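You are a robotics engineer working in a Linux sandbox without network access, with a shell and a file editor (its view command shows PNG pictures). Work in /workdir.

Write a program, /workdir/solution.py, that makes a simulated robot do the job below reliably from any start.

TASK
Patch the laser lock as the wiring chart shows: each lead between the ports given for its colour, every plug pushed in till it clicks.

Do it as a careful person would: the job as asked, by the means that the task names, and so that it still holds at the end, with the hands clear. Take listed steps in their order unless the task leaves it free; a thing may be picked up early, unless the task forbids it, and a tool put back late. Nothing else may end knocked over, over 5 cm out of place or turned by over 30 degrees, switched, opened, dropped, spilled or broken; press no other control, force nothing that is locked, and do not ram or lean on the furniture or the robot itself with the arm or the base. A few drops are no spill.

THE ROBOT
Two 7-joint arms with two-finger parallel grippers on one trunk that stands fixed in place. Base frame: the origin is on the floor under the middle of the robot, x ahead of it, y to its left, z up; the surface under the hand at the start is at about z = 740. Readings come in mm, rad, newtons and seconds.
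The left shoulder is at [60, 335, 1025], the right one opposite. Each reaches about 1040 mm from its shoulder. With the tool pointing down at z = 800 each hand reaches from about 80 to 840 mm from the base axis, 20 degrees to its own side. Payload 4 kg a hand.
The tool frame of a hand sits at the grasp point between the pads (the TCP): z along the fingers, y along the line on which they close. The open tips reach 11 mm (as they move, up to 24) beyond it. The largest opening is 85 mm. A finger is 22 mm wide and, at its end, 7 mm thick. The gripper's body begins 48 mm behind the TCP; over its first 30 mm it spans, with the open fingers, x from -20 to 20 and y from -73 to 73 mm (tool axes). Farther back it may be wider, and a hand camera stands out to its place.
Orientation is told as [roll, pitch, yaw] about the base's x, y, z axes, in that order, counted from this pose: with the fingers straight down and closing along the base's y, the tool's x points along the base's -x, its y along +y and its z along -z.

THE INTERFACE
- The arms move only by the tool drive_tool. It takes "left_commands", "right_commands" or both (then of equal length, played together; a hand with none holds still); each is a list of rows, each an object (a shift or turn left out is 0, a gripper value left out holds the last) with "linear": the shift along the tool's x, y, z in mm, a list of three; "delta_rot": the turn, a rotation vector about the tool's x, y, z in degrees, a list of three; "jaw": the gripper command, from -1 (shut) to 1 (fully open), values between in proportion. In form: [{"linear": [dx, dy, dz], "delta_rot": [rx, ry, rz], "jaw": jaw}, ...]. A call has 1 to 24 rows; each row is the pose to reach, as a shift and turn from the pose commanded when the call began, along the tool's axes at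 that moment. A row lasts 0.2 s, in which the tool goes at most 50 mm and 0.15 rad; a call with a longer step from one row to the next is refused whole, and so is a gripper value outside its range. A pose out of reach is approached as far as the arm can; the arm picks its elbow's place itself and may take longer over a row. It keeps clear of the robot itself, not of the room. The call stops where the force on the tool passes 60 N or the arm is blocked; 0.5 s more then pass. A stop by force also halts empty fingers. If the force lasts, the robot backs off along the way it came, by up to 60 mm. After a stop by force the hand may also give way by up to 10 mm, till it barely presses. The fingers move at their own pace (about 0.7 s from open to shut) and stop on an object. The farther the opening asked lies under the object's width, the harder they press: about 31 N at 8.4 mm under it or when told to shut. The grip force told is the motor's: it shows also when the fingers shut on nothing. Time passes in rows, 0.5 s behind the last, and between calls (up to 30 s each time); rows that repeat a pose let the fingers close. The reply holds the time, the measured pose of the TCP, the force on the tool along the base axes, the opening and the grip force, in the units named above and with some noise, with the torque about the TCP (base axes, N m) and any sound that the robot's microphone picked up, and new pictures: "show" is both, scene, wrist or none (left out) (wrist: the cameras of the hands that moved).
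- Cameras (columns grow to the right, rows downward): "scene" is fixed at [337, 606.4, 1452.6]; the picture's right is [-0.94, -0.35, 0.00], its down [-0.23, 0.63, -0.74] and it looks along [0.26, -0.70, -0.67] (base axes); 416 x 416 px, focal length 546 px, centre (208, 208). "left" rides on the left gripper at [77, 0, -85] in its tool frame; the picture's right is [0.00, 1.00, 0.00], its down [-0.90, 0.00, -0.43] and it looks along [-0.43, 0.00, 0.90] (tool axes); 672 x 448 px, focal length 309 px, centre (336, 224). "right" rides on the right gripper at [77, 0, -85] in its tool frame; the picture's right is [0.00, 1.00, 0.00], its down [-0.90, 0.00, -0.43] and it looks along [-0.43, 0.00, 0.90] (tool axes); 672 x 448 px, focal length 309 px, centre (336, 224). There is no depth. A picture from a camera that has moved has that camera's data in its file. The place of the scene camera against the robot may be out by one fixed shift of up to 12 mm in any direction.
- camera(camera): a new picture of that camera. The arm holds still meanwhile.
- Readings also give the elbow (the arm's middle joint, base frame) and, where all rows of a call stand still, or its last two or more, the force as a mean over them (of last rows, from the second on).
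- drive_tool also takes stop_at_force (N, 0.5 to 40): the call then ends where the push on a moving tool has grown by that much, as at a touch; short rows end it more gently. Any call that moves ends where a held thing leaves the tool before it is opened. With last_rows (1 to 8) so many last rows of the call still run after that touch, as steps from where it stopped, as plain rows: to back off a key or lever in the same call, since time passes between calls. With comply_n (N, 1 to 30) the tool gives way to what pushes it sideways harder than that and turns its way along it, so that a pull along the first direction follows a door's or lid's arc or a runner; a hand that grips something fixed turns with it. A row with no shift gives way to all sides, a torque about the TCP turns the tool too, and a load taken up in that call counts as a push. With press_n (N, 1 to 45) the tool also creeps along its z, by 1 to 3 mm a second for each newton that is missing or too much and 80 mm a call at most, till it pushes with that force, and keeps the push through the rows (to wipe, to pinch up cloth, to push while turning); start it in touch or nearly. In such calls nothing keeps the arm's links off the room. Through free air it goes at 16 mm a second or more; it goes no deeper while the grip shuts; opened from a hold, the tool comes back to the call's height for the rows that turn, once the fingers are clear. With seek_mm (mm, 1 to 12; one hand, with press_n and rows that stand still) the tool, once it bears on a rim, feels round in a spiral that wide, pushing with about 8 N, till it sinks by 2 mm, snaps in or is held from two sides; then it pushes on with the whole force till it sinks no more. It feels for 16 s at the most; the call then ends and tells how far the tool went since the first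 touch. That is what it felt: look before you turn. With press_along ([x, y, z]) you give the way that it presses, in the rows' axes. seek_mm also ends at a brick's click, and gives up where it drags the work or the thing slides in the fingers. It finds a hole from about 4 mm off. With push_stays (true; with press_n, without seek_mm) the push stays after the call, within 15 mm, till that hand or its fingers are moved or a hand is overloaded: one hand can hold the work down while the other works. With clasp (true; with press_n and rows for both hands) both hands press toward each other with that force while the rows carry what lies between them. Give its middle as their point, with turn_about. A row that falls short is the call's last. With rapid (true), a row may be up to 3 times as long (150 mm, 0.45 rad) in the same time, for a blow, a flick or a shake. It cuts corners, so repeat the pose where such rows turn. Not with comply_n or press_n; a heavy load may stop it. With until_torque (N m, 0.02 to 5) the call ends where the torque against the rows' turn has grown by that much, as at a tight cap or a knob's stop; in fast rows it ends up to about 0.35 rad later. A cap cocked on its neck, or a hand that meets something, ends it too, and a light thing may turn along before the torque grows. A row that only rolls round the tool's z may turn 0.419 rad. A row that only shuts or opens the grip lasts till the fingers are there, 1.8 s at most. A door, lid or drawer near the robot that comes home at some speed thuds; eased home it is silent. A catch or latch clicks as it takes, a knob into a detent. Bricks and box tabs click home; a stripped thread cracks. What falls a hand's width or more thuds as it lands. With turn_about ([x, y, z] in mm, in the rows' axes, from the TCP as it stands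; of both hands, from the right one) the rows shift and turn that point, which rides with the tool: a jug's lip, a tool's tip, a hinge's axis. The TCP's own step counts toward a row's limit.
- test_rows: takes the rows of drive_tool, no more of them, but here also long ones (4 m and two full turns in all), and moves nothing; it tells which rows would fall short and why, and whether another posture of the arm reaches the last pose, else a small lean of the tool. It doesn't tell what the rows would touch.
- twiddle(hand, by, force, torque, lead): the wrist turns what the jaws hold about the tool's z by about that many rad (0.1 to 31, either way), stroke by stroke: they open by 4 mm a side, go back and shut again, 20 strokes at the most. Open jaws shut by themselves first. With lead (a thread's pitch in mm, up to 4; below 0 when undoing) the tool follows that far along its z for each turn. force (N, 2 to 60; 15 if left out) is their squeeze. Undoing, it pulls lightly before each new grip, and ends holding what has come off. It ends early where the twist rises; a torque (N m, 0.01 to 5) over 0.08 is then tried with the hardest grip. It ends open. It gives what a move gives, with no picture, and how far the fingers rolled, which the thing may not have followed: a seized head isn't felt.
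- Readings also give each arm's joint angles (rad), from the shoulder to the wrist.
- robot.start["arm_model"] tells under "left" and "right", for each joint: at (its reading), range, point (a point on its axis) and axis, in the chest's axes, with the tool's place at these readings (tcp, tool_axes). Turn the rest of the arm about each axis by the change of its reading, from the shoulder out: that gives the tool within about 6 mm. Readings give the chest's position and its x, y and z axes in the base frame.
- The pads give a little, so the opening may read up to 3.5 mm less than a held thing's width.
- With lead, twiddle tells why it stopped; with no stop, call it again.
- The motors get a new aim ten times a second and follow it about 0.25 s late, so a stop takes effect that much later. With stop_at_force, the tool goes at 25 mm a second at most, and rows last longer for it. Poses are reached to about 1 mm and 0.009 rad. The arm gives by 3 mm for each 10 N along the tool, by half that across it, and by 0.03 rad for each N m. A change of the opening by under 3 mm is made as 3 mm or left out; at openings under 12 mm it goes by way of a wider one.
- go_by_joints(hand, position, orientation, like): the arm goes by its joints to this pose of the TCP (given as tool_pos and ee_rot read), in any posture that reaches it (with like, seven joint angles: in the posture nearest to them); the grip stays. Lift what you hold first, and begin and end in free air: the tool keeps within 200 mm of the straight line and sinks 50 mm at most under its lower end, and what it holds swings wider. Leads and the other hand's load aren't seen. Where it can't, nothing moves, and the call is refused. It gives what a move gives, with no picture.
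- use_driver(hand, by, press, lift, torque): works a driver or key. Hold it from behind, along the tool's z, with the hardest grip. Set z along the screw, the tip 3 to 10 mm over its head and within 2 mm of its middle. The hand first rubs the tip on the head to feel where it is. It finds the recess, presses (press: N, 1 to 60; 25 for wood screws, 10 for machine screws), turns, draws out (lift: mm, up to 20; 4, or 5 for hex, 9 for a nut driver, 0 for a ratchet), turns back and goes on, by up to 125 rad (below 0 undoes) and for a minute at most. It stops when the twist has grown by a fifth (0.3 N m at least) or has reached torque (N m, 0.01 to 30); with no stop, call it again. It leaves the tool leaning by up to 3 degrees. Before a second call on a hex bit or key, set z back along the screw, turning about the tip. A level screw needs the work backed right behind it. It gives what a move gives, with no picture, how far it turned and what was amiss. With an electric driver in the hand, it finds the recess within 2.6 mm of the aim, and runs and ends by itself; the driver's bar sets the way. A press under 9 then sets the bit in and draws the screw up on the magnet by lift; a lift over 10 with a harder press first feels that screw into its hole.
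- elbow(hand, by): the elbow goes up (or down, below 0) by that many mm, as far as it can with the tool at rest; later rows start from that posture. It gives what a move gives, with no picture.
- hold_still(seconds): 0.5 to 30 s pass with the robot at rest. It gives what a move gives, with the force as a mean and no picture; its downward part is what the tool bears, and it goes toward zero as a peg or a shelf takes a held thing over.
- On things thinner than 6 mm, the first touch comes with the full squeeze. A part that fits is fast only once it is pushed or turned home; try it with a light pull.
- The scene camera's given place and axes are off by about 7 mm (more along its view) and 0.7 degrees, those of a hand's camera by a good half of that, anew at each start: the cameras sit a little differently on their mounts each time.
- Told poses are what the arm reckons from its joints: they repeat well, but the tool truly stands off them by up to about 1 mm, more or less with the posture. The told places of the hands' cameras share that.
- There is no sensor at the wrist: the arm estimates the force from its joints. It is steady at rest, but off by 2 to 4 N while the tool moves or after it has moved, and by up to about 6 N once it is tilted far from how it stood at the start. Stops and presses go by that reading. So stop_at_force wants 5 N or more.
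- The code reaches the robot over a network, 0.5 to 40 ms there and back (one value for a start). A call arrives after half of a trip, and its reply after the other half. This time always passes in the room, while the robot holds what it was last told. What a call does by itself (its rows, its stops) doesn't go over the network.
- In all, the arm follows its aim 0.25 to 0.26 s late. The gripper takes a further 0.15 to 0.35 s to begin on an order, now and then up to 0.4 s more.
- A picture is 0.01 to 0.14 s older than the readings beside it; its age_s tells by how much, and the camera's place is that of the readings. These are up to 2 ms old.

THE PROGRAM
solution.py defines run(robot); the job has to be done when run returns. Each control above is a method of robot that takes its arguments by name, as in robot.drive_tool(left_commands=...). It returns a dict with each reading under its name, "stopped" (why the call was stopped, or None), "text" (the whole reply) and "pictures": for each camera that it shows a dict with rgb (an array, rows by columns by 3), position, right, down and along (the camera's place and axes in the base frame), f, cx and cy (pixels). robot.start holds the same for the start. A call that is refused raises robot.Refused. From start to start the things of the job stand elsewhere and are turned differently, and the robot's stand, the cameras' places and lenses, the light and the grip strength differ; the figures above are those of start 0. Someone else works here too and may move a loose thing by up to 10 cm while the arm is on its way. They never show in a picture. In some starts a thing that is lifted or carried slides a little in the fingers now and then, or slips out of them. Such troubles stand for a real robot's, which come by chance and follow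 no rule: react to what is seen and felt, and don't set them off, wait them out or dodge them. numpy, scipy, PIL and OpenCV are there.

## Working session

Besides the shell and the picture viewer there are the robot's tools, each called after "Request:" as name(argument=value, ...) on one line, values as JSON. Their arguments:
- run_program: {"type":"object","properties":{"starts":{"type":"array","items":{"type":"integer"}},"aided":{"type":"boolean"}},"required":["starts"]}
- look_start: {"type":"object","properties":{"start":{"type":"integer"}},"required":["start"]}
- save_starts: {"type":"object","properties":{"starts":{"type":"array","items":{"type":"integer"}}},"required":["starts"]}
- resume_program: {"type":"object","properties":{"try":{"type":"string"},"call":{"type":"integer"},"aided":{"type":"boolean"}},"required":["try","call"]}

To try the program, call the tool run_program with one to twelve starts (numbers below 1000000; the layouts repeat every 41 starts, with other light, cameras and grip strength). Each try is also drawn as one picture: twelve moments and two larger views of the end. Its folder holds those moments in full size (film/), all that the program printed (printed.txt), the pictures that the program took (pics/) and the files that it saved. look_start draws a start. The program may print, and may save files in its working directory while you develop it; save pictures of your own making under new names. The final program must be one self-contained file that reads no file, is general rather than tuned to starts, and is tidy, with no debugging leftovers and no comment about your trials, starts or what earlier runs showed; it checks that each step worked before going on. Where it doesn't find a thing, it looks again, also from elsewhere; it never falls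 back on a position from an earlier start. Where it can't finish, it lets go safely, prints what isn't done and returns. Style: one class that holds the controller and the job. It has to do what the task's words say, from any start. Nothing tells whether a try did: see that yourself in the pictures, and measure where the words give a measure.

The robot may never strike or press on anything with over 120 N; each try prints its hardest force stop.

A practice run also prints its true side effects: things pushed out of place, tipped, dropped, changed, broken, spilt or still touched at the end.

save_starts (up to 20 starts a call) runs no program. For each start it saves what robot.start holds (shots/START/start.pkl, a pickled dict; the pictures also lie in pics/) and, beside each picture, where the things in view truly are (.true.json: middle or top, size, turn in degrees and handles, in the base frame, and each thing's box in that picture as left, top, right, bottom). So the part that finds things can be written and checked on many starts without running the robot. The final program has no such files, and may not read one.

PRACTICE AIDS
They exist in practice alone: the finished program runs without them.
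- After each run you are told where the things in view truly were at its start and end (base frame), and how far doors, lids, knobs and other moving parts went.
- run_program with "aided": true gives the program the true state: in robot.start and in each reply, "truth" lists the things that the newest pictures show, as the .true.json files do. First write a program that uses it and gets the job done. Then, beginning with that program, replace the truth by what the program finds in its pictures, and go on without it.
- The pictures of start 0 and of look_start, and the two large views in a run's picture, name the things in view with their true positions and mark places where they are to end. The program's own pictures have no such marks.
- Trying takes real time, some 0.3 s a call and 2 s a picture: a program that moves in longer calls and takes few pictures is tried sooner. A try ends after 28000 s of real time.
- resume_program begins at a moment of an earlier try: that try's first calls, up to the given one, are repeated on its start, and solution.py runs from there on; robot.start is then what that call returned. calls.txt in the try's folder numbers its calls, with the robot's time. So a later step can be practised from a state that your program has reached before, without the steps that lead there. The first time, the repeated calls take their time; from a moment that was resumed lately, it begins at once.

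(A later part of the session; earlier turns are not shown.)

View /workdir/dev/m.png

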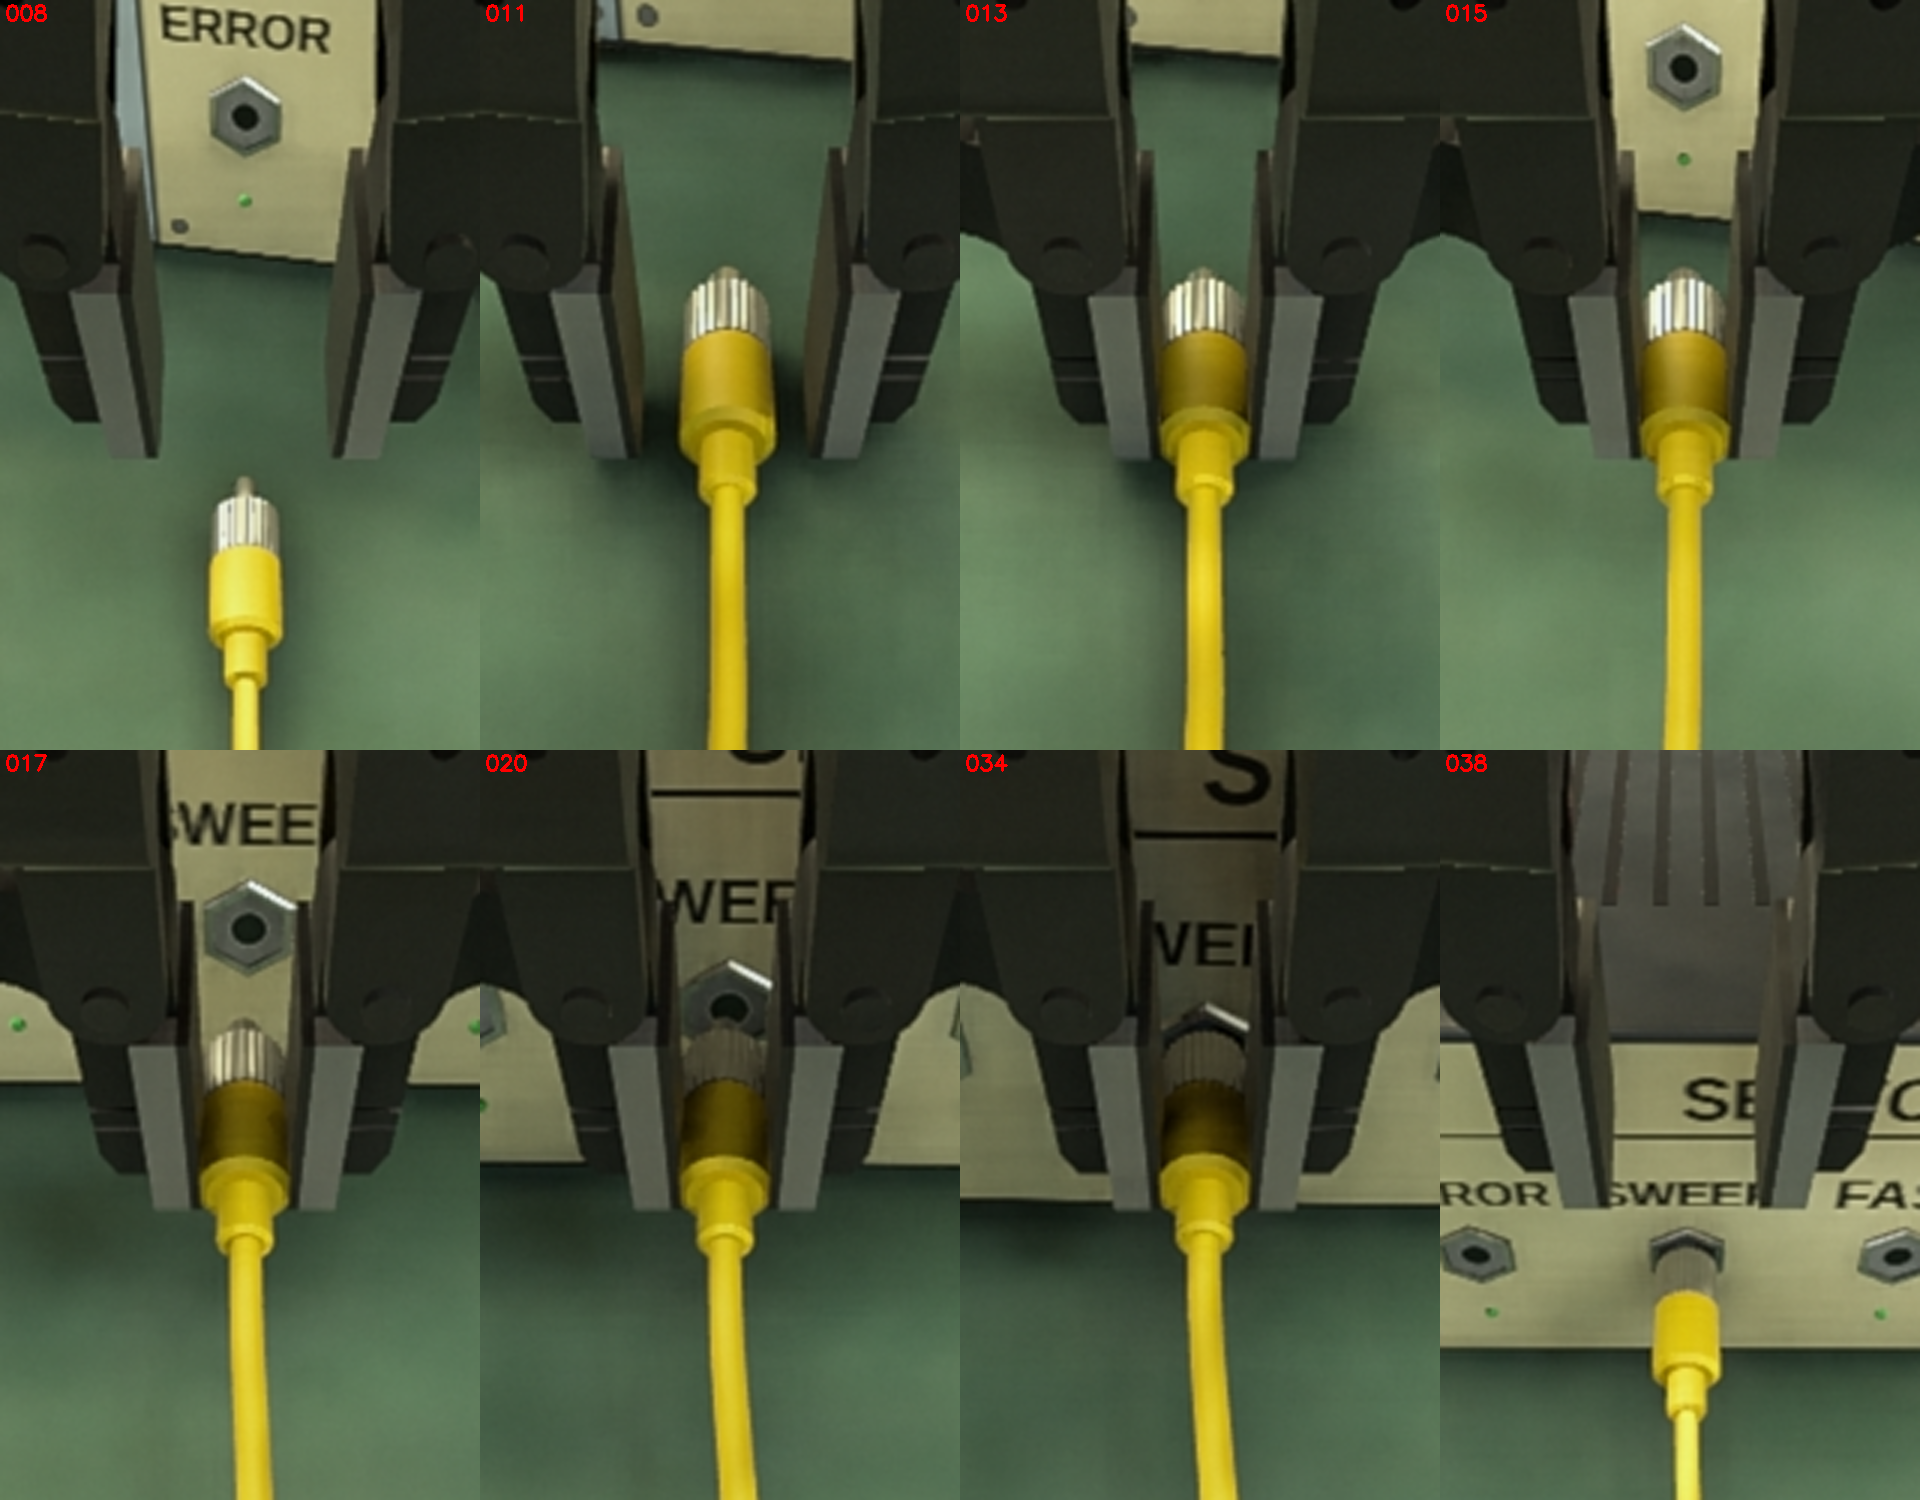

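```bash
cd /workdir; sed -n '/^def run/,$p' runs/006_start0/solution.py; grep -v '^left\|^chest' runs/006_start0/printed.txt | cut -c1-220 | head -70; python3 dev/kin.py | head -70
```

```text
def run(robot):
    b=B(robot); h='right'
    T=12
    R=ori(0.5,T); a=np.array([1,0.009,0]); port=np.array([545.2,-35,783.6])
    at=lambda d: port+a*(d-29)-R@np.array([2,0,19.5])
    b.cmd[h]=(at(-6),R)
    b.move(h,at(15),R,step=1,hold=3)
    for d in range(17,45,3):
        o=b.move(h,at(d),R,step=1,hold=3)
        print(d,extra(o), o['right_ft_torque'],o['right_mean force'])
        print(plugs(b.pic(h)))
        if o['stopped'] or o['right_contact_force'][0]<-42: break
    b.move(h,at(8),R,step=3,hold=3)
    b.move(h,jaw=-0.5,hold=3,v=True)
    b.move(h,at(-5)+[0,0,60],R,step=15); print(plugs(b.pic(h)))
move right [518.6 -35.2 803.1] -> [516.1, -35.4, 802.4] [-0.01, -0.202, 0.01] F [-5.3, -2.7, 1.8] w 12.9 t 20.7
move right [529.1 -35.1 803.1] -> [519.4, -35.2, 802.4] [-0.014, -0.192, 0.012] F [-17.1, -4.4, 7.7] w 12.9 t 24.0
move right [531.1 -35.1 803.1] -> [519.9, -35.1, 802.4] [-0.016, -0.19, 0.012] F [-20.2, -5.6, 8.2] w 12.9 t 25.8
17 ([], ['stopped', 'text', 'truth', 'pictures']) [-0.19, 0.34, -0.29] [-20.12, -5.64, 8.07]
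[('yellow plug', [432.0, 57.0, 746.0], -79.0, 90), ('yellow plug', [527.0, -35.0, 783.0], -90.0, 88), ('lock chassis', [613.0, -58.0, 790.0], -90.0, 0)]
move right [534.1 -35.1 803.1] -> [524.0, -35.2, 802.2] [-0.016, -0.192, 0.014] F [-20.3, -6.2, 4.7] w 12.9 t 27.8
20 (['heard: snap'], ['stopped', 'text', 'heard', 'truth', 'pictures']) [0.01, -0.09, -0.18] [-20.26, -6.28, 4.65]
[('yellow plug', [432.0, 57.0, 746.0], -79.0, 90), ('yellow plug', [531.0, -35.0, 782.0], -90.0, 89), ('lock chassis', [613.0, -58.0, 790.0], -90.0, 0)]
move right [537.1 -35.1 803.1] -> [524.4, -35.2, 802.0] [-0.017, -0.185, 0.015] F [-24.8, -7.3, 6.2] w 12.9 t 29.8
23 ([], ['stopped', 'text', 'truth', 'pictures']) [0.0, -0.05, -0.2] [-24.87, -7.34, 6.23]
[('yellow plug', [432.0, 57.0, 746.0], -79.0, 90), ('yellow plug', [531.0, -35.0, 782.0], -90.0, 89), ('lock chassis', [613.0, -58.0, 790.0], -90.0, 0)]
move right [540.1 -35.  803.1] -> [524.7, -35.0, 801.8] [-0.018, -0.178, 0.014] F [-28.2, -8.5, 8.8] w 12.9 t 31.7
26 ([], ['stopped', 'text', 'truth', 'pictures']) [0.01, 0.11, -0.25] [-28.2, -8.59, 8.72]
[('yellow plug', [432.0, 57.0, 746.0], -79.0, 90), ('yellow plug', [531.0, -35.0, 782.0], -90.0, 90), ('lock chassis', [613.0, -58.0, 790.0], -90.0, 0)]
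move right [543.1 -35.  803.1] -> [527.8, -34.9, 801.0] [-0.018, -0.176, 0.016] F [-26.4, -6.8, 6.0] w 12.9 t 33.7
29 ([], ['stopped', 'text', 'truth', 'pictures']) [-0.22, 0.38, -0.24] [-26.33, -7.02, 6.32]
[('yellow plug', [432.0, 57.0, 746.0], -79.0, 90), ('yellow plug', [531.0, -35.0, 782.0], -90.0, 90), ('lock chassis', [613.0, -58.0, 790.0], -90.0, 0)]
move right [546.1 -35.  803.1] -> [529.7, -34.9, 800.5] [-0.019, -0.175, 0.015] F [-27.4, -7.6, 6.5] w 12.9 t 35.7
32 ([], ['stopped', 'text', 'truth', 'pictures']) [-0.29, 0.55, -0.23] [-27.4, -7.67, 6.51]
[('yellow plug', [432.0, 57.0, 746.0], -79.0, 90), ('yellow plug', [531.0, -35.0, 782.0], -90.0, 90), ('lock chassis', [613.0, -58.0, 790.0], -90.0, 0)]
move right [549.1 -35.  803.1] -> [530.5, -35.0, 800.4] [-0.019, -0.173, 0.014] F [-31.1, -9.6, 8.5] w 12.9 t 37.7
35 ([], ['stopped', 'text', 'truth', 'pictures']) [-0.02, 0.53, -0.36] [-31.12, -9.62, 8.5]
[('yellow plug', [432.0, 57.0, 746.0], -79.0, 90), ('yellow plug', [531.0, -35.0, 782.0], -90.0, 90), ('lock chassis', [613.0, -58.0, 790.0], -90.0, 0)]
move right [552.1 -34.9 803.1] -> [530.6, -35.0, 800.4] [-0.021, -0.166, 0.012] F [-34.4, -10.5, 8.2] w 12.9 t 39.7
38 ([], ['stopped', 'text', 'truth', 'pictures']) [-0.09, 0.46, -0.3] [-34.48, -10.47, 8.25]
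[('yellow plug', [432.0, 57.0, 746.0], -79.0, 90), ('yellow plug', [531.0, -35.0, 782.0], -90.0, 90), ('lock chassis', [613.0, -58.0, 790.0], -90.0, 0)]
move right [555.1 -34.9 803.1] -> [530.8, -34.9, 800.5] [-0.021, -0.161, 0.009] F [-35.2, -11.3, 10.5] w 12.9 t 41.7
41 ([], ['stopped', 'text', 'truth', 'pictures']) [-0.14, 0.46, -0.25] [-35.29, -11.22, 10.53]
[('yellow plug', [432.0, 57.0, 746.0], -79.0, 90), ('yellow plug', [531.0, -35.0, 782.0], -90.0, 90), ('lock chassis', [613.0, -58.0, 790.0], -90.0, 0)]
move right [558.1 -34.9 803.1] -> [531.0, -35.0, 800.5] [-0.019, -0.15, 0.009] F [-36.3, -12.9, 11.9] w 12.9 t 43.6
44 ([], ['stopped', 'text', 'truth', 'pictures']) [-0.16, 0.45, -0.11] [-36.44, -12.87, 11.83]
[('yellow plug', [432.0, 57.0, 746.0], -79.0, 90), ('yellow plug', [531.0, -35.0, 782.0], -90.0, 90), ('lock chassis', [613.0, -58.0, 790.0], -90.0, 0)]
move right [522.1 -35.2 803.1] -> [529.6, -35.4, 799.4] [-0.004, -0.216, 0.007] F [12.5, 3.0, -9.3] w 12.9 t 47.4
time_s: 49.4
right_tool_pos: [529.6, -35.4, 799.4]
right_ee_rot: [-0.004, -0.216, 0.007]
right_contact_force: [-2.3, -0.3, 0.4]
right_mean force: [-2.19, -0.37, 0.33]
right_ft_torque: [-0.05, -0.36, -0.01]
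right_width: 21.5
right_finger_force: 0.0
right_joint angles: [0.141, 0.949, -0.864, 1.625, 1.103, 0.937, 1.698]
right_elbow: [397.1, -290.2, 1274.0]
right joints allow a turn about the tool's z of: [6.283, -1.396]
move right [509.1 -35.3 863.1] -> [509.0, -34.4, 862.7] [-0.007, -0.208, 0.016] F [1.2, -0.1, -0.3] w 21.5 t 50.9
[('yellow plug', [432.0, 57.0, 746.0], -79.0, 90), ('yellow plug', [531.0, -35.0, 781.0], -89.0, 93), ('lock chassis', [613.0, -58.0, 790.0], -90.0, 0)]
40.39273740693693 -31.753191687060962
(430, 400, 1050) 0 0
     20 [-0.95  0.31 -1.01  1.63  0.27  1.35  3.05] 0.0 [ 125.  436. 1427.]
     40 [-1.11  0.52 -1.43  1.63  0.52  1.45  2.77] 0.0 [ 140.  518. 1393.]
     60 [-1.1   0.74 -1.7   1.63  0.73  1.62  2.53] 0.0 [ 175.  583. 1341.]
(450, 300, 1000) 0 0
     20 [-0.57  0.37 -0.88  1.71  0.3   1.21  2.76] 0.0 [ 179.  416. 1419.]
     40 [-0.77  0.58 -1.33  1.7   0.58  1.33  2.47] 0.0 [ 213.  494. 1381.]
     60 [-0.79  0.8  -1.62  1.7   0.8   1.51  2.24] 0.0 [ 260.  550. 1323.]
(450, 150, 950) 0 0
     20 [-0.05  0.48 -0.7   1.69  0.34  1.1   2.39] 0.0 [ 249.  347. 1400.]
     40 [-0.28  0.67 -1.17  1.68  0.64  1.24  2.11] 0.0 [ 303.  409. 1359.]
     60 [-0.34  0.88 -1.49  1.68  0.89  1.44  1.88] 0.0 [ 358.  448. 1297.]
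(420, 0, 940) 0 42
     20 [ 0.62  0.51 -0.7   2.03  1.37  1.02  0.94] 0.0 [ 227.  219. 1395.]
     40 [ 0.38  0.71 -1.15  2.03  1.5   1.35  0.89] 0.0 [ 316.  239. 1347.]
     60 [ 0.3   0.96 -1.45  2.02  1.62  1.68  0.88] 0.0 [ 388.  240. 1273.]
(420, 200, 835) -30 35
     20 [-0.28  0.56 -0.63  2.59  2.89  0.52  0.6 ] 0.0 [ 269.  396. 1384.]
     40 [-0.53  0.76 -1.07  2.58  2.4   0.7   1.12] 0.0 [ 302.  483. 1333.]
     60 [-0.63  1.01 -1.36  2.58  2.15  0.97  1.4 ] 0.0 [ 339.  546. 1254.]
(420, 200, 835) 30 35
     20 [ 0.37  0.61 -0.59  2.31  1.47  0.93  0.45] 0.0 [ 286.  249. 1371.]
     40 [ 0.11  0.82 -1.02  2.3   1.52  1.28  0.41] 0.0 [ 362.  305. 1317.]
     60 [ 0.    1.06 -1.32  2.3   1.57  1.63  0.39] 0.0 [ 424.  340. 1236.]
(350, 230, 766) 0 8
     20 [-0.04  0.64 -0.57  2.43  1.52  0.38  1.23] 0.0 [ 308.  347. 1365.]
     40 [-0.3   0.84 -0.99  2.42  1.56  0.73  1.2 ] 0.0 [ 352.  430. 1311.]
     60 [-0.42  1.08 -1.29  2.42  1.57  1.08  1.18] 0.0 [ 392.  490. 1228.]
(350, 230, 766) -45 8
     20 [-0.16  0.64 -0.57  2.42  1.45  0.26  2.21] 0.0 [ 304.  377. 1364.]
     40 [-0.43  0.84 -0.99  2.41  1.53  0.61  2.13] 0.0 [ 338.  465. 1310.]
     60 [-0.54  1.08 -1.29  2.41  1.55  0.96  2.1 ] 0.0 [ 370.  529. 1228.]
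(350, 230, 766) 45 8
     20 [ 0.05  0.65 -0.56  2.35  1.24  0.49  0.66] 0.0 [ 313.  324. 1361.]
     40 [-0.21  0.85 -0.98  2.34  1.39  0.83  0.51] 0.0 [ 363.  404. 1307.]
     60 [-0.33  1.09 -1.29  2.34  1.46  1.17  0.44] 0.0 [ 407.  461. 1225.]
(570, 430, 766) 0 8
     20 [-0.5   0.83 -0.46  1.73  0.59  0.57  2.85] 0.0 [ 328.  484. 1310.]
     40 [-0.72  0.98 -0.86  1.72  1.04  0.79  2.52] 0.0 [ 316.  564. 1263.]
     60 [-0.84  1.18 -1.19  1.72  1.31  1.06  2.37] 0.0 [ 310.  625. 1191.]
(570, 430, 766) -45 8
     20 [-0.54  0.86 -0.45  1.66  0.37  0.63  3.89] 0.0 [ 328.  498. 1302.]
     40 [-0.75  1.   -0.85  1.65  0.84  0.8   3.52] 0.0 [ 312.  575. 1256.]
     60 [-0.87  1.19 -1.18  1.65  1.16  1.04  3.32] 0.0 [ 303.  633. 1187.]
(590, -90, 802) 0 8
     20 [ 0.56  1.06 -0.38  0.98  0.48  1.07  2.19] 0.0 [ 373.  140. 1233.]
     40 [ 0.43  1.14 -0.76  0.97  0.85  1.19  2.02] 0.0 [ 409.  176. 1203.]
     60 [ 0.35  1.26 -1.11  0.97  1.18  1.35  1.92] 0.0 [ 438.  201. 1158.]
(480, 260, 802) 0 8
     20 [-0.22  0.65 -0.57  2.03  0.78  0.53  2.23] 0.0 [ 304.  391. 1362.]
     40 [-0.47  0.84 -1.    2.03  1.15  0.8   1.92] 0.0 [ 332.  476. 1311.]
     60 [-0.58  1.07 -1.31  2.02  1.34  1.11  1.78] 0.0 [ 361.  538. 1233.]
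(400, 100, 766) -90 8
     20 [ 0.14  0.73 -0.51  2.04  0.55  0.42  3.69] 0.0 [ 337.  296. 1340.]
     40 [-0.1   0.91 -0.93  2.03  1.06  0.66  3.23] 0.0 [ 386.  372. 1288.]
     60 [-0.23  1.13 -1.24  2.03  1.3   0.96  3.05] 0.0 [ 426.  425. 1209.]
(400, 100, 766) 90 8
     20 [ 0.35  0.78 -0.48  1.88  0.66  0.76  0.31] 0.0 [ 339.  234. 1325.]
     40 [ 0.12  0.94 -0.89  1.87  1.    0.99  0.03] 0.0 [ 396.  297. 1275.]
     60 [-0.    1.16 -1.21  1.86  1.22  1.27 -0.13] 0.0 [ 443.  341. 1200.]
(480, 0, 1000) 0 65
     20 [ 0.71  0.57 -0.63  2.09  1.74  1.32  0.66] 0.0 [ 235.  188. 1380.]
     40 [ 0.46  0.77 -1.07  2.09  1.84  1.64  0.73] 0.0 [ 324.  209. 1330.]
     60 [ 0.36  1.01 -1.38  2.08  1.96  1.96  0.83] 0.0 [ 395.  214. 1252.]
```

```bash
cd /workdir; mkdir -p src; cat > src/v1.py <<'E'
from types import SimpleNamespace

import cv2
import numpy as np
from scipy.ndimage import map_coordinates
from scipy.optimize import least_squares, linear_sum_assignment
from scipy.spatial.transform import Rotation

TABLE = 740.0
UP = np.array([0.0, 0.0, 1.0])
COLOURS = ("red", "green", "blue", "yellow")
SIDE = {"left": 1, "right": -1}
PORT_NAMES = ("RAMP SYNC", "RAMP OUT", "DETECTOR OUT", "SERVO ERROR", "SERVO SWEEP",
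              "SERVO FAST", "SERVO SLOW", "CURRENT MOD", "PIEZO IN", "PIEZO MON")
PORT_PITCH, PORT_HEIGHT, HOLE_RADIUS = 46.0, 42.0, 3.0
BOOT_RADIUS, RELIEF_RADIUS = 6.55, 3.75
RELIEF_END, BOOT_REAR, BOOT_FRONT, KNURL_FRONT, PIN_TIP = -24.0, -14.0, 4.0, 16.0, 24.0


def frame(yaw, pitch=0.0):
    """Axes (ahead, left, up) of something that heads along yaw with its nose up by pitch."""
    return Rotation.from_euler("ZY", [yaw, -pitch], degrees=True).as_matrix()


def heading(axes):
    return np.degrees(np.arctan2(axes[1, 0], axes[0, 0]))


def port_places(panel):
    """The ten ports of a panel (x, y, z, yaw), from left to right."""
    return panel[:3] + np.outer(PORT_PITCH * (4.5 - np.arange(10)), frame(panel[3])[:, 1])


def mounted(view, mount):
    """The view with its camera's place corrected by a shift and a turn."""
    view.origin = view.told_origin + view.told_axes @ mount[:3]
    view.axes = view.told_axes @ Rotation.from_rotvec(mount[3:]).as_matrix()
    return view


def project(view, points):
    local = (points - view.origin) @ view.axes
    return local[..., :2] / np.maximum(local[..., 2:], 1.0) * view.f + view.centre


def on_plane(view, pixels, point, normal):
    """Where the rays through these pixels meet a plane."""
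    flat = (pixels - view.centre) / view.f
    rays = np.concatenate([flat, np.ones_like(flat[..., :1])], -1) @ view.axes.T
    return view.origin + rays * ((point - view.origin) @ normal / (rays @ normal))[..., None]


def sample(image, pixels, outside=0.0):
    return map_coordinates(image, [pixels[..., 1], pixels[..., 0]], order=1, cval=outside)


def colour_maps(rgb):
    """For each lead colour, its strength in every pixel and the mask of where it is pure."""
    r, g, b = np.moveaxis(cv2.GaussianBlur(rgb.astype(np.float32), (0, 0), 0.6), 2, 0)
    peak = np.maximum(np.maximum(r, g), b) + 6
    strength = {"red": r - np.maximum(g, b), "green": g - np.maximum(r, b),
                "blue": b - np.maximum(r, g), "yellow": np.minimum(r, g) - b}
    purity = {"red": 0.42, "green": 0.36, "blue": 0.2, "yellow": 0.42}
    masks = {c: (strength[c] > purity[c] * peak).astype(np.float32) for c in COLOURS}
    return strength, masks


def dark_spots(rgb):
    """Centres and areas of the small, round, dark blobs of a picture."""
    grey = cv2.GaussianBlur(cv2.cvtColor(rgb, cv2.COLOR_RGB2GRAY).astype(np.float32), (0, 0), 0.6)
    found = []
    for level in (12, 17, 23, 30, 38, 47, 57, 68):
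        _, _, stats, centres = cv2.connectedComponentsWithStats((grey < level).astype(np.uint8))
        w, h, area = stats[1:, 2:].T
        keep = (area >= 4) & (area < 400) & (area > 0.55 * w * h) & (w < 2.8 * h) & (h < 2.8 * w)
        found += [(*c, a) for c, a in zip(centres[1:][keep], area[keep])]
    found = np.array(found).reshape(-1, 3)
    spots = []
    while len(found):
        near = np.linalg.norm(found[:, :2] - found[0, :2], axis=1) < 1.5
        spots.append(found[near].mean(0))
        found = found[~near]
    return np.array(spots).reshape(-1, 3)


def hole_sized(view, places):
    """Which of the view's spots have the size of a port's hole, were they at these places."""
    sight = places - view.origin
    depth = sight @ view.axes[:, 2]
    expected = np.pi * (HOLE_RADIUS * view.f) ** 2 * np.abs(sight[..., 0]) / np.maximum(depth, 1.0) ** 3
    return (view.spots[:, 2] > 0.25 * expected) & (view.spots[:, 2] < 2.0 * expected)


def find_port_row(view, least):
    """The panel (x, y, z, yaw) whose row of ten holes shows in the view, or None."""
    places = on_plane(view, view.spots[:, :2], (TABLE + PORT_HEIGHT) * UP, UP)
    places = places[hole_sized(view, places) & (places[:, 0] > view.origin[0])]
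    best, best_score = None, 0.0
    for left in places:
        for right in places:
            span = left - right
            if abs(np.linalg.norm(span) / (9 * PORT_PITCH) - 1) > 0.06 or span[1] < 2 * abs(span[0]):
                continue
            row = np.linspace(left, right, 10)
            miss = np.linalg.norm(row[:, None] - places, axis=2).min(1)
            score = np.maximum(5.0 - miss, 0).sum()
            if (miss < 4).sum() >= least and score > best_score:
                best, best_score = np.r_[row.mean(0), np.degrees(np.arctan2(-span[0], span[1]))], score
    return best


def match_holes(view, panel, gate):
    """The ports whose holes show within gate mm of where they are expected, and their pixels."""
    ports, pixels = [], []
    for k, place in enumerate(port_places(panel)):
        spots = view.spots[hole_sized(view, place), :2]
        if len(spots):
            miss = np.linalg.norm(spots - project(view, place), axis=1)
            if miss.min() * np.linalg.norm(place - view.origin) / view.f < gate:
                ports.append(k)
                pixels.append(spots[miss.argmin()])
    return ports, np.array(pixels).reshape(-1, 2)


def adjust(views, panel, mount, zs=1.0):
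    """Fit the panel's pose and the camera's mount to the holes in several views."""
    state = np.r_[panel, mount]
    spread = np.array([3.0, 3.0, 4.0, 0.008, 0.008, 0.008])
    for gate in (12.0, 5.0, 2.0):
        matches = [match_holes(mounted(v, state[4:]), state[:4], gate) for v in views]

        def residuals(x):
            places = port_places(x)
            errors = [(project(mounted(v, x[4:]), places[k]) - uv).ravel() / 0.4
                      for v, (k, uv) in zip(views, matches)]
            return np.concatenate(errors + [x[4:] / spread, [(x[2] - TABLE - PORT_HEIGHT) / zs]])

        fit = least_squares(residuals, state, loss="soft_l1", x_scale=np.r_[1, 1, 1, 0.2, spread / 3])
        state = fit.x
    return state[:4], state[4:], [len(k) for k, _ in matches], np.sqrt((fit.fun**2).mean())*0.4
E
cat > dev/t1.py <<'E'
import sys,pickle,glob,time
sys.path.insert(0,'src')
from v1 import *
np.set_printoptions(suppress=True,precision=1,linewidth=170)
def mk(d):
    p=d['pic']; A=np.stack([p['right'],p['down'],p['along']],1); u,_,vt=np.linalg.svd(A)
    v=SimpleNamespace(rgb=p['rgb'],told_origin=np.array(p['position'],float),told_axes=u@vt,f=p['f'],centre=np.array([p['cx'],p['cy']],float))
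    v.spots=dark_spots(v.rgb); v.strength,v.masks=colour_maps(v.rgb)
    return mounted(v,np.zeros(6))
if __name__=='__main__':
  out={}
  for s in (2,3,4,7,8,12,16,19,23,27,30,31):
    D=pickle.load(open(f'runs/008_start{s}/D.pkl','rb'))
    ch=[t for d in D for t in d['truth'] if 'chassis' in t['name']][0]
    yaw=ch['yaw']+90; tr=np.r_[np.array(ch['centre'][:2])-66*frame(yaw)[:2,0],782,yaw]
    t=time.time(); p=find_port_row(mk(D[0]),8)
    print(s,'truth',tr,'find',None if p is None else p-tr, round(time.time()-t,2))
    for h in('right','left'):
        V=[mk(d) for d in D if d['tag']=='cal' and d['hand']==h]
        if p is None: p=find_port_row(V[0],8)
        for zs in (30,0.5):
            q,m,n,r=adjust(V,p,np.zeros(6),zs)
            print('    ',h[0],q-tr,m[:3],np.degrees(m[3:]).round(2),n,round(r,2))
        out[s,h]=(q,m)
  pickle.dump(out,open('dev/cal.pkl','wb'))
E
python3 dev/t1.py
```

```text
2 truth [560.  31. 782.   0.] find [ 1.9 -2.2  0.   0.6] 0.02
     r [-3.1 -2.1 -0.8  0.1] [-1.8 -3.9  2.6] [0.  0.1 0.2] [10, 8, 6, 8] 0.39
     r [-3.1 -2.  -0.5  0.1] [-1.9 -3.6  2.4] [0.  0.1 0.2] [10, 8, 6, 8] 0.39
     l [-0.8 -0.4 -4.8  0.5] [ 3.7 -5.1  5.5] [0.2 0.2 0.7] [10, 5, 8, 8] 0.46
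     l [-0.9 -0.5 -4.1  0.4] [ 3.9 -4.4  5.1] [0.2 0.2 0.8] [10, 5, 8, 8] 0.61
3 truth [501.  30. 782.   0.] find [-6.4  1.8  0.  -0.2] 0.01
     r [-3.5  0.9  0.2 -0.4] [-3.7  3.3 -2.5] [0.1 0.2 0.1] [10, 8, 6, 8] 0.17
     r [-3.5  0.9  0.1 -0.4] [-3.7  3.2 -2.5] [0.1 0.2 0.1] [10, 8, 6, 8] 0.17
     l [-2.6 -0.   0.  -0.4] [-3.4 -2.2  3.6] [-0.2 -0.3  0.5] [10, 6, 9, 8] 0.15
     l [-2.6 -0.   0.  -0.4] [-3.4 -2.2  3.6] [-0.2 -0.3  0.5] [10, 6, 9, 8] 0.15
4 truth [557.  -65.7 782.   -2. ] find [ 0.1  2.3  0.  -0. ] 0.02
     r [-1.4 -0.7  1.4  0.2] [-3.9  0.4  1.2] [-0.   0.2 -0.2] [10, 8, 5, 8] 0.2
     r [-1.4 -0.7  1.1  0.2] [-3.9  0.1  1.4] [-0.   0.1 -0.1] [10, 8, 5, 8] 0.23
     l [-3.5  0.2 -1.1  0.2] [-0.2  0.  -0.6] [ 0.1  0.4 -0.1] [10, 6, 8, 8] 0.28
     l [-3.5  0.2 -0.8  0.1] [-0.2  0.3 -0.8] [ 0.1  0.4 -0.1] [10, 6, 8, 8] 0.29
7 truth [510.   -3.8 782.   -1. ] find [-5.   8.8  0.  -0. ] 0.01
     r [-1.9  0.9  1.5  0.5] [-2.6  1.   3. ] [-0.3 -0.3 -0.6] [10, 8, 5, 8] 0.2
     r [-1.9  0.9  1.2  0.5] [-2.6  0.7  3.1] [-0.3 -0.3 -0.6] [10, 8, 5, 8] 0.23
     l [-4.7  0.5  1.6  0.3] [-1.3  3.6  0.7] [-0.2  0.1 -0.2] [10, 6, 8, 8] 0.19
     l [-4.7  0.6  1.3  0.3] [-1.4  3.3  0.9] [-0.2  0.2 -0.2] [10, 6, 8, 8] 0.23
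8 truth [ 559.  -106.7  782.    -2. ] find [-0.3  3.   0.  -0.9] 0.01
     r [-0.4 -0.1  0.8 -0. ] [-3.7 -1.6 -1.7] [-0.3  0.5 -0.5] [10, 9, 6, 8] 0.21
     r [-0.4 -0.1  0.6 -0.1] [-3.7 -1.9 -1.5] [-0.3  0.5 -0.4] [10, 9, 6, 8] 0.22
     l [-3.   2.1  0.8 -0.2] [-0.3 -1.5  4.2] [-0.6  0.3 -0.7] [10, 6, 9, 8] 0.16
     l [-3.   2.1  0.6 -0.2] [-0.3 -1.7  4.3] [-0.6  0.3 -0.7] [10, 6, 9, 8] 0.17
12 truth [606.   35.7 782.    2. ] find [-11.1  -0.4   0.   -0.2] 0.01
     r [-2.7  1.2 -1.  -0.4] [0.9 4.7 1.9] [ 0.2 -0.1  0.1] [10, 7, 6, 8] 0.26
     r [-2.6  1.3 -0.7 -0.4] [0.9 5.  1.8] [ 0.3 -0.1  0. ] [10, 7, 6, 8] 0.26
     l [-3.6 -1.  -0.6 -0.2] [2.1 4.9 8.4] [ 0.2  0.6 -0.1] [10, 5, 7, 8] 0.52
     l [-3.5 -1.  -0.4 -0.2] [2.1 5.1 8.3] [ 0.2  0.6 -0.1] [10, 5, 7, 8] 0.52
16 truth [503.   10.2 782.   -1. ] find [-6.8  7.3  0.  -0.4] 0.01
     r [-1.1  0.1  0.8  0.2] [-2.7  0.2  7.2] [-0.5 -0.2 -0.5] [10, 7, 5, 8] 0.39
     r [-1.1  0.   0.5  0.2] [-2.6  0.   7.4] [-0.5 -0.2 -0.5] [10, 7, 5, 8] 0.4
     l [-0.8  0.6 -1.1  0.4] [-1.5  0.6  8.4] [-0.4  0.  -0.3] [10, 6, 7, 7] 0.43
     l [-0.7  0.5 -0.7  0.4] [-1.4  1.   8.2] [-0.4  0.  -0.2] [10, 6, 7, 7] 0.43
19 truth [512. -55. 782.   0.] find [-1.3  1.9  0.   0.7] 0.01
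     r [-3.6  1.5 -0.8  0.4] [-0.  -3.5 -0.5] [-0.2 -0.1  0.1] [10, 9, 6, 8] 0.18
     r [-3.6  1.6 -0.6  0.4] [-0.  -3.3 -0.6] [-0.2 -0.1  0.1] [10, 9, 6, 8] 0.19
     l [-1.7 -2.3  0.8  0. ] [-3.5  0.1  4.3] [ 0.  -0.   0.2] [10, 6, 8, 8] 0.3
     l [-1.7 -2.2  0.6  0. ] [-3.6 -0.1  4.4] [ 0.  -0.   0.2] [10, 6, 8, 8] 0.3
23 truth [ 512.  -110.8  782.    -1. ] find None 0.01
     r [-3.   0.1 -0.6 -0.1] [0.3 3.5 3.4] [-0.1  0.  -0.1] [10, 10, 7, 9] 0.13
     r [-3.   0.  -0.4 -0.1] [0.2 3.8 3.4] [-0.1  0.  -0.1] [10, 10, 7, 9] 0.14
     l [-0.9 -0.7 -0.9 -0.1] [-1.8  0.3  5.7] [-0.3 -0.4 -0. ] [10, 6, 8, 8] 0.22
     l [-0.9 -0.7 -0.6 -0.1] [-1.8  0.6  5.6] [-0.2 -0.4  0. ] [10, 6, 8, 8] 0.23
27 truth [503.  93. 782.   0.] find None 0.02
     r [-3.  -0.1 -0.2 -0. ] [ 4.3  2.2 -4.8] [ 0.  -0.2  0. ] [10, 9, 6, 8] 0.19
     r [-3.  -0.1 -0.1 -0. ] [ 4.3  2.3 -4.8] [ 0.  -0.2  0. ] [10, 9, 6, 8] 0.19
     l [-1.5 -2.5 -0.6 -0.1] [ 0.5 -2.1 -1.9] [-0.6  0.   0.1] [10, 6, 8, 7] 0.25
     l [-1.5 -2.4 -0.4 -0.1] [ 0.7 -1.9 -2. ] [-0.6  0.   0.2] [10, 6, 8, 7] 0.26
30 truth [560.   57.7 782.    2. ] find [-4.1  5.6  0.  -0.4] 0.01
     r [-1.   1.3  0.9 -0. ] [-0.6  0.9  4.6] [-0.2 -0.2 -0.3] [10, 8, 6, 7] 0.36
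     r [-1.   1.2  0.6 -0. ] [-0.5  0.6  4.7] [-0.2 -0.2 -0.3] [10, 8, 6, 7] 0.36
     l [-1.4  2.9  0.6 -0.3] [-0.3 -2.6  2. ] [-0.2 -0.1 -0. ] [10, 10, 8, 10] 0.16
     l [-1.4  2.9  0.4 -0.3] [-0.2 -3.   2.2] [-0.2 -0.1 -0. ] [10, 10, 8, 10] 0.17
31 truth [609.  -66.3 782.    2. ] find [-5.   1.7  0.  -1.3] 0.01
     r [-0.8  1.2  1.3 -0. ] [1.5 1.6 3.6] [ 0.   0.2 -0.6] [10, 8, 6, 8] 0.25
     r [-0.9  1.2  1.  -0. ] [1.5 1.3 3.7] [ 0.   0.2 -0.5] [10, 8, 6, 8] 0.27
     l [-3.4  1.4 -0.5 -0.1] [-1.1  2.8  1.9] [ 0.1  0.1 -0.1] [10, 6, 7, 7] 0.24
     l [-3.4  1.3 -0.3 -0.2] [-1.1  3.   1.8] [ 0.1  0.1 -0.1] [10, 6, 7, 7] 0.24
```

```bash
cd /workdir; cat > dev/t2.py <<'E'
import sys,pickle
sys.path.insert(0,'src'); sys.path.insert(0,'dev')
from t1 import *
C=pickle.load(open('dev/cal.pkl','rb'))
def proj(v,X,m):
    mounted(v,m[:6]); L=(X-v.origin)@v.axes; x=L[:,:2]/L[:,2:]; r2=(x**2).sum(1,keepdims=True)
    return x*(1+m[7]*r2)*v.f*(1+m[6])+v.centre+m[8:10]
for s in (2,3,4,7,8,12,16,19,23,27,30,31):
    D=pickle.load(open(f'runs/008_start{s}/D.pkl','rb'))
    ch=[t for d in D for t in d['truth'] if 'chassis' in t['name']][0]
    yaw=ch['yaw']+90; tr=np.r_[np.array(ch['centre'][:2])-66*frame(yaw)[:2,0],782,yaw]
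    for h in('right','left'):
        V=[mk(d) for d in D if d['tag']=='cal' and d['hand']==h]
        q,m=C[s,h]
        M=[match_holes(mounted(v,m),q,3) for v in V]
        line=f'{s} {h[0]} f={V[0].f}'
        for sp in ([1e-6,1e-6,1e-3,1e-3],[.03,1e-6,1e-3,1e-3],[.03,.05,1e-3,1e-3],[.03,.05,5,5]):
            S=np.r_[3,3,4,.008,.008,.008,sp]
            def res(x):
                P=port_places(x)
                return np.concatenate([(proj(v,P[k],x[4:]*S)-uv).ravel()/.3 for v,(k,uv) in zip(V,M)]+[x[4:],[(x[2]-782)/30]])
            r=least_squares(res,np.r_[q,m/S[:6],0,0,0,0],loss='soft_l1'); x=r.x; mm=x[4:]*S
            line+=f' | {np.sqrt((r.fun[:-11]**2).mean())*.3:.2f} {(x[:4]-tr)[:3]} z{mm[2]:.1f} f{mm[6]*100:.1f} k{mm[7]*100:.1f}'
        print(line,mm[8:])
E
python3 dev/t2.py
```

```text
2 r f=308.6 | 0.41 [-3.1 -2.1 -0.9] z2.7 f0.0 k0.0 | 0.40 [-2.9 -2.1 -0.8] z1.9 f0.4 k0.0 | 0.38 [-2.9 -2.1 -0.8] z1.5 f0.4 k0.4 | 0.18 [-2.7 -2.8 -1. ] z1.6 f0.5 k0.2 [-2.9 -3.7]
2 l f=308.6 | 0.47 [-0.8 -0.3 -4.9] z5.5 f0.0 k0.0 | 0.44 [-0.2  0.  -4.5] z3.2 f1.2 k0.0 | 0.43 [-0.2  0.  -4.5] z2.9 f1.2 k0.2 | 0.30 [-0.5  0.1 -5.3] z4.9 f0.3 k0.1 [ 1.9 -6.5]
3 r f=308.6 | 0.15 [-3.5  0.9  0.3] z-2.5 f-0.0 k0.0 | 0.15 [-3.5  0.9  0.2] z-2.4 f-0.1 k0.0 | 0.15 [-3.5  0.9  0.3] z-2.5 f-0.1 k0.1 | 0.11 [-3.5  0.8  0.1] z-2.4 f-0.1 k0.1 [-0.6 -2. ]
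3 l f=308.6 | 0.12 [-2.6 -0.  -0. ] z3.6 f0.0 k-0.0 | 0.10 [-2.4 -0.   0.1] z3.1 f0.2 k0.0 | 0.10 [-2.4 -0.   0.1] z3.1 f0.3 k0.0 | 0.10 [-2.4  0.2 -0. ] z3.2 f0.3 k-0.0 [ 0.4 -0.2]
4 r f=308.6 | 0.20 [-1.4 -0.7  1.4] z1.2 f0.0 k-0.0 | 0.20 [-1.3 -0.7  1.5] z1.0 f0.1 k-0.0 | 0.20 [-1.3 -0.7  1.5] z1.0 f0.1 k-0.1 | 0.18 [-1.4 -1.   1.4] z1.4 f0.0 k-0.2 [-0.8  1.5]
4 l f=308.6 | 0.29 [-3.5  0.2 -1.1] z-0.6 f0.0 k-0.0 | 0.25 [-3.2  0.3 -0.8] z-1.8 f0.5 k-0.0 | 0.25 [-3.2  0.3 -0.8] z-1.7 f0.5 k-0.1 | 0.18 [-3.3 -0.4 -0.8] z-1.7 f0.4 k0.2 [-1.7 -2.3]
7 r f=308.6 | 0.18 [-1.9  0.9  1.5] z2.9 f-0.0 k-0.0 | 0.18 [-2.   1.   1.4] z3.4 f-0.2 k-0.0 | 0.17 [-2.   1.   1.4] z3.5 f-0.2 k-0.1 | 0.17 [-2.   0.9  1.4] z3.4 f-0.2 k-0.2 [-0.1  1. ]
7 l f=308.6 | 0.19 [-4.6  0.6  1.6] z0.7 f0.0 k0.0 | 0.19 [-4.6  0.6  1.6] z0.5 f0.1 k0.0 | 0.19 [-4.6  0.6  1.6] z0.4 f0.1 k0.1 | 0.18 [-4.5  0.8  1.5] z0.4 f0.1 k0.1 [ 0.7 -0.2]
8 r f=308.6 | 0.20 [-0.4 -0.1  0.8] z-1.7 f0.0 k0.0 | 0.20 [-0.4 -0.1  0.8] z-1.7 f0.0 k0.0 | 0.19 [-0.4 -0.2  0.8] z-1.9 f0.0 k0.2 | 0.14 [-0.4 -0.5  0.6] z-1.7 f0.1 k-0.0 [-1.4 -0.9]
8 l f=308.6 | 0.12 [-3.   2.1  0.8] z4.2 f0.0 k-0.0 | 0.11 [-2.9  2.1  0.8] z3.8 f0.2 k-0.0 | 0.11 [-2.9  2.1  0.8] z3.9 f0.2 k-0.0 | 0.10 [-2.9  1.9  0.8] z3.8 f0.2 k0.0 [-0.3 -1.1]
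12 r f=308.6 | 0.26 [-2.7  1.2 -1.1] z1.9 f0.0 k0.0 | 0.26 [-2.5  1.2 -1. ] z1.5 f0.2 k0.0 | 0.25 [-2.5  1.2 -0.9] z1.2 f0.3 k0.2 | 0.19 [-2.4  1.  -1. ] z1.4 f0.2 k0.3 [-0.7 -3.1]
12 l f=308.6 | 0.53 [-3.6 -1.  -0.7] z8.4 f0.0 k0.0 | 0.52 [-3.6 -1.  -0.7] z8.3 f0.1 k0.0 | 0.51 [-3.7 -1.1 -0.7] z7.9 f-0.0 k0.5 | 0.49 [-3.5 -1.1 -0.7] z8.3 f-0.1 k0.5 [ 0.1 -3.3]
16 r f=308.6 | 0.40 [-1.1  0.1  0.8] z7.3 f0.0 k0.0 | 0.39 [-0.9 -0.2  0.9] z6.5 f0.4 k0.0 | 0.38 [-0.9 -0.2  0.9] z6.5 f0.4 k0.1 | 0.36 [-0.8  0.2  1.1] z5.7 f0.6 k0.3 [ 1.3 -2.8]
16 l f=308.6 | 0.44 [-0.8  0.6 -1.1] z8.4 f0.0 k-0.0 | 0.43 [-0.7  0.6 -1. ] z8.2 f0.1 k0.0 | 0.43 [-0.7  0.6 -1. ] z8.1 f0.1 k0.0 | 0.36 [-0.4  1.5 -1.1] z8.1 f0.2 k-0.2 [1.7 2.8]
19 r f=308.6 | 0.18 [-3.6  1.5 -0.8] z-0.5 f-0.0 k0.0 | 0.18 [-3.7  1.5 -0.9] z-0.3 f-0.1 k0.0 | 0.18 [-3.7  1.5 -0.9] z-0.3 f-0.1 k0.0 | 0.17 [-3.6  1.5 -0.9] z-0.3 f-0.1 k0.0 [-0.3 -1. ]
19 l f=308.6 | 0.31 [-1.7 -2.3  0.8] z4.2 f0.0 k-0.0 | 0.32 [-1.6 -2.4  0.9] z3.8 f0.2 k-0.0 | 0.32 [-1.6 -2.4  0.9] z4.0 f0.2 k-0.2 | 0.25 [-1.7 -2.7  1.1] z4.1 f0.0 k0.1 [-1.6 -0.2]
23 r f=308.6 | 0.12 [-3.   0.1 -0.6] z3.4 f-0.0 k0.0 | 0.11 [-3.  -0.  -0.5] z3.7 f-0.1 k-0.0 | 0.11 [-3.  -0.  -0.5] z3.7 f-0.1 k-0.0 | 0.11 [-3.  -0.1 -0.5] z3.8 f-0.2 k0.0 [-0.4 -1.1]
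23 l f=308.6 | 0.21 [-0.9 -0.6 -0.9] z5.7 f0.0 k-0.0 | 0.21 [-0.8 -0.6 -0.9] z5.4 f0.2 k-0.0 | 0.20 [-0.8 -0.7 -0.9] z5.7 f0.1 k-0.2 | 0.17 [-0.9 -1.1 -0.8] z5.6 f0.1 k-0.1 [-0.9 -1.5]
27 r f=308.6 | 0.17 [-3.  -0.1 -0.2] z-4.8 f-0.0 k0.0 | 0.17 [-3.  -0.1 -0.2] z-4.7 f-0.1 k0.0 | 0.17 [-3.  -0.1 -0.2] z-4.8 f-0.0 k0.1 | 0.12 [-2.9 -0.4 -0.3] z-4.8 f0.0 k-0.0 [-1.2 -0.8]
27 l f=308.6 | 0.25 [-1.5 -2.5 -0.6] z-2.0 f0.0 k-0.0 | 0.25 [-1.5 -2.5 -0.6] z-2.0 f0.0 k-0.0 | 0.23 [-1.6 -2.6 -0.7] z-1.2 f-0.2 k-0.4 | 0.22 [-1.4 -2.8 -0.5] z-1.4 f-0.1 k-0.1 [-1.2 -1.9]
30 r f=308.6 | 0.37 [-1.   1.3  0.9] z4.6 f0.0 k-0.0 | 0.30 [-0.6  1.   1. ] z3.4 f0.6 k-0.0 | 0.28 [-0.6  1.   1. ] z3.7 f0.6 k-0.4 | 0.29 [-0.7  1.2  1.1] z3.6 f0.6 k-0.2 [0.8 0.3]
30 l f=308.6 | 0.16 [-1.4  2.9  0.6] z2.1 f-0.0 k-0.0 | 0.16 [-1.6  2.7  0.8] z2.6 f-0.3 k-0.0 | 0.14 [-1.7  2.5  1. ] z3.4 f-0.5 k-0.3 | 0.14 [-1.6  2.5  1. ] z3.4 f-0.5 k-0.2 [-0.4 -0.8]
31 r f=308.6 | 0.25 [-0.9  1.2  1.3] z3.6 f0.0 k0.0 | 0.24 [-0.7  1.2  1.4] z3.0 f0.3 k0.0 | 0.24 [-0.7  1.2  1.4] z2.8 f0.3 k0.2 | 0.21 [-0.7  1.6  1.5] z2.8 f0.2 k0.3 [ 0.7 -2.5]
31 l f=308.6 | 0.25 [-3.4  1.4 -0.6] z1.9 f0.0 k-0.0 | 0.25 [-3.4  1.4 -0.5] z1.8 f0.0 k-0.0 | 0.24 [-3.5  1.3 -0.6] z2.3 f-0.1 k-0.3 | 0.23 [-3.5  1.  -0.5] z2.2 f-0.1 k-0.1 [-0.6 -1.3]
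```

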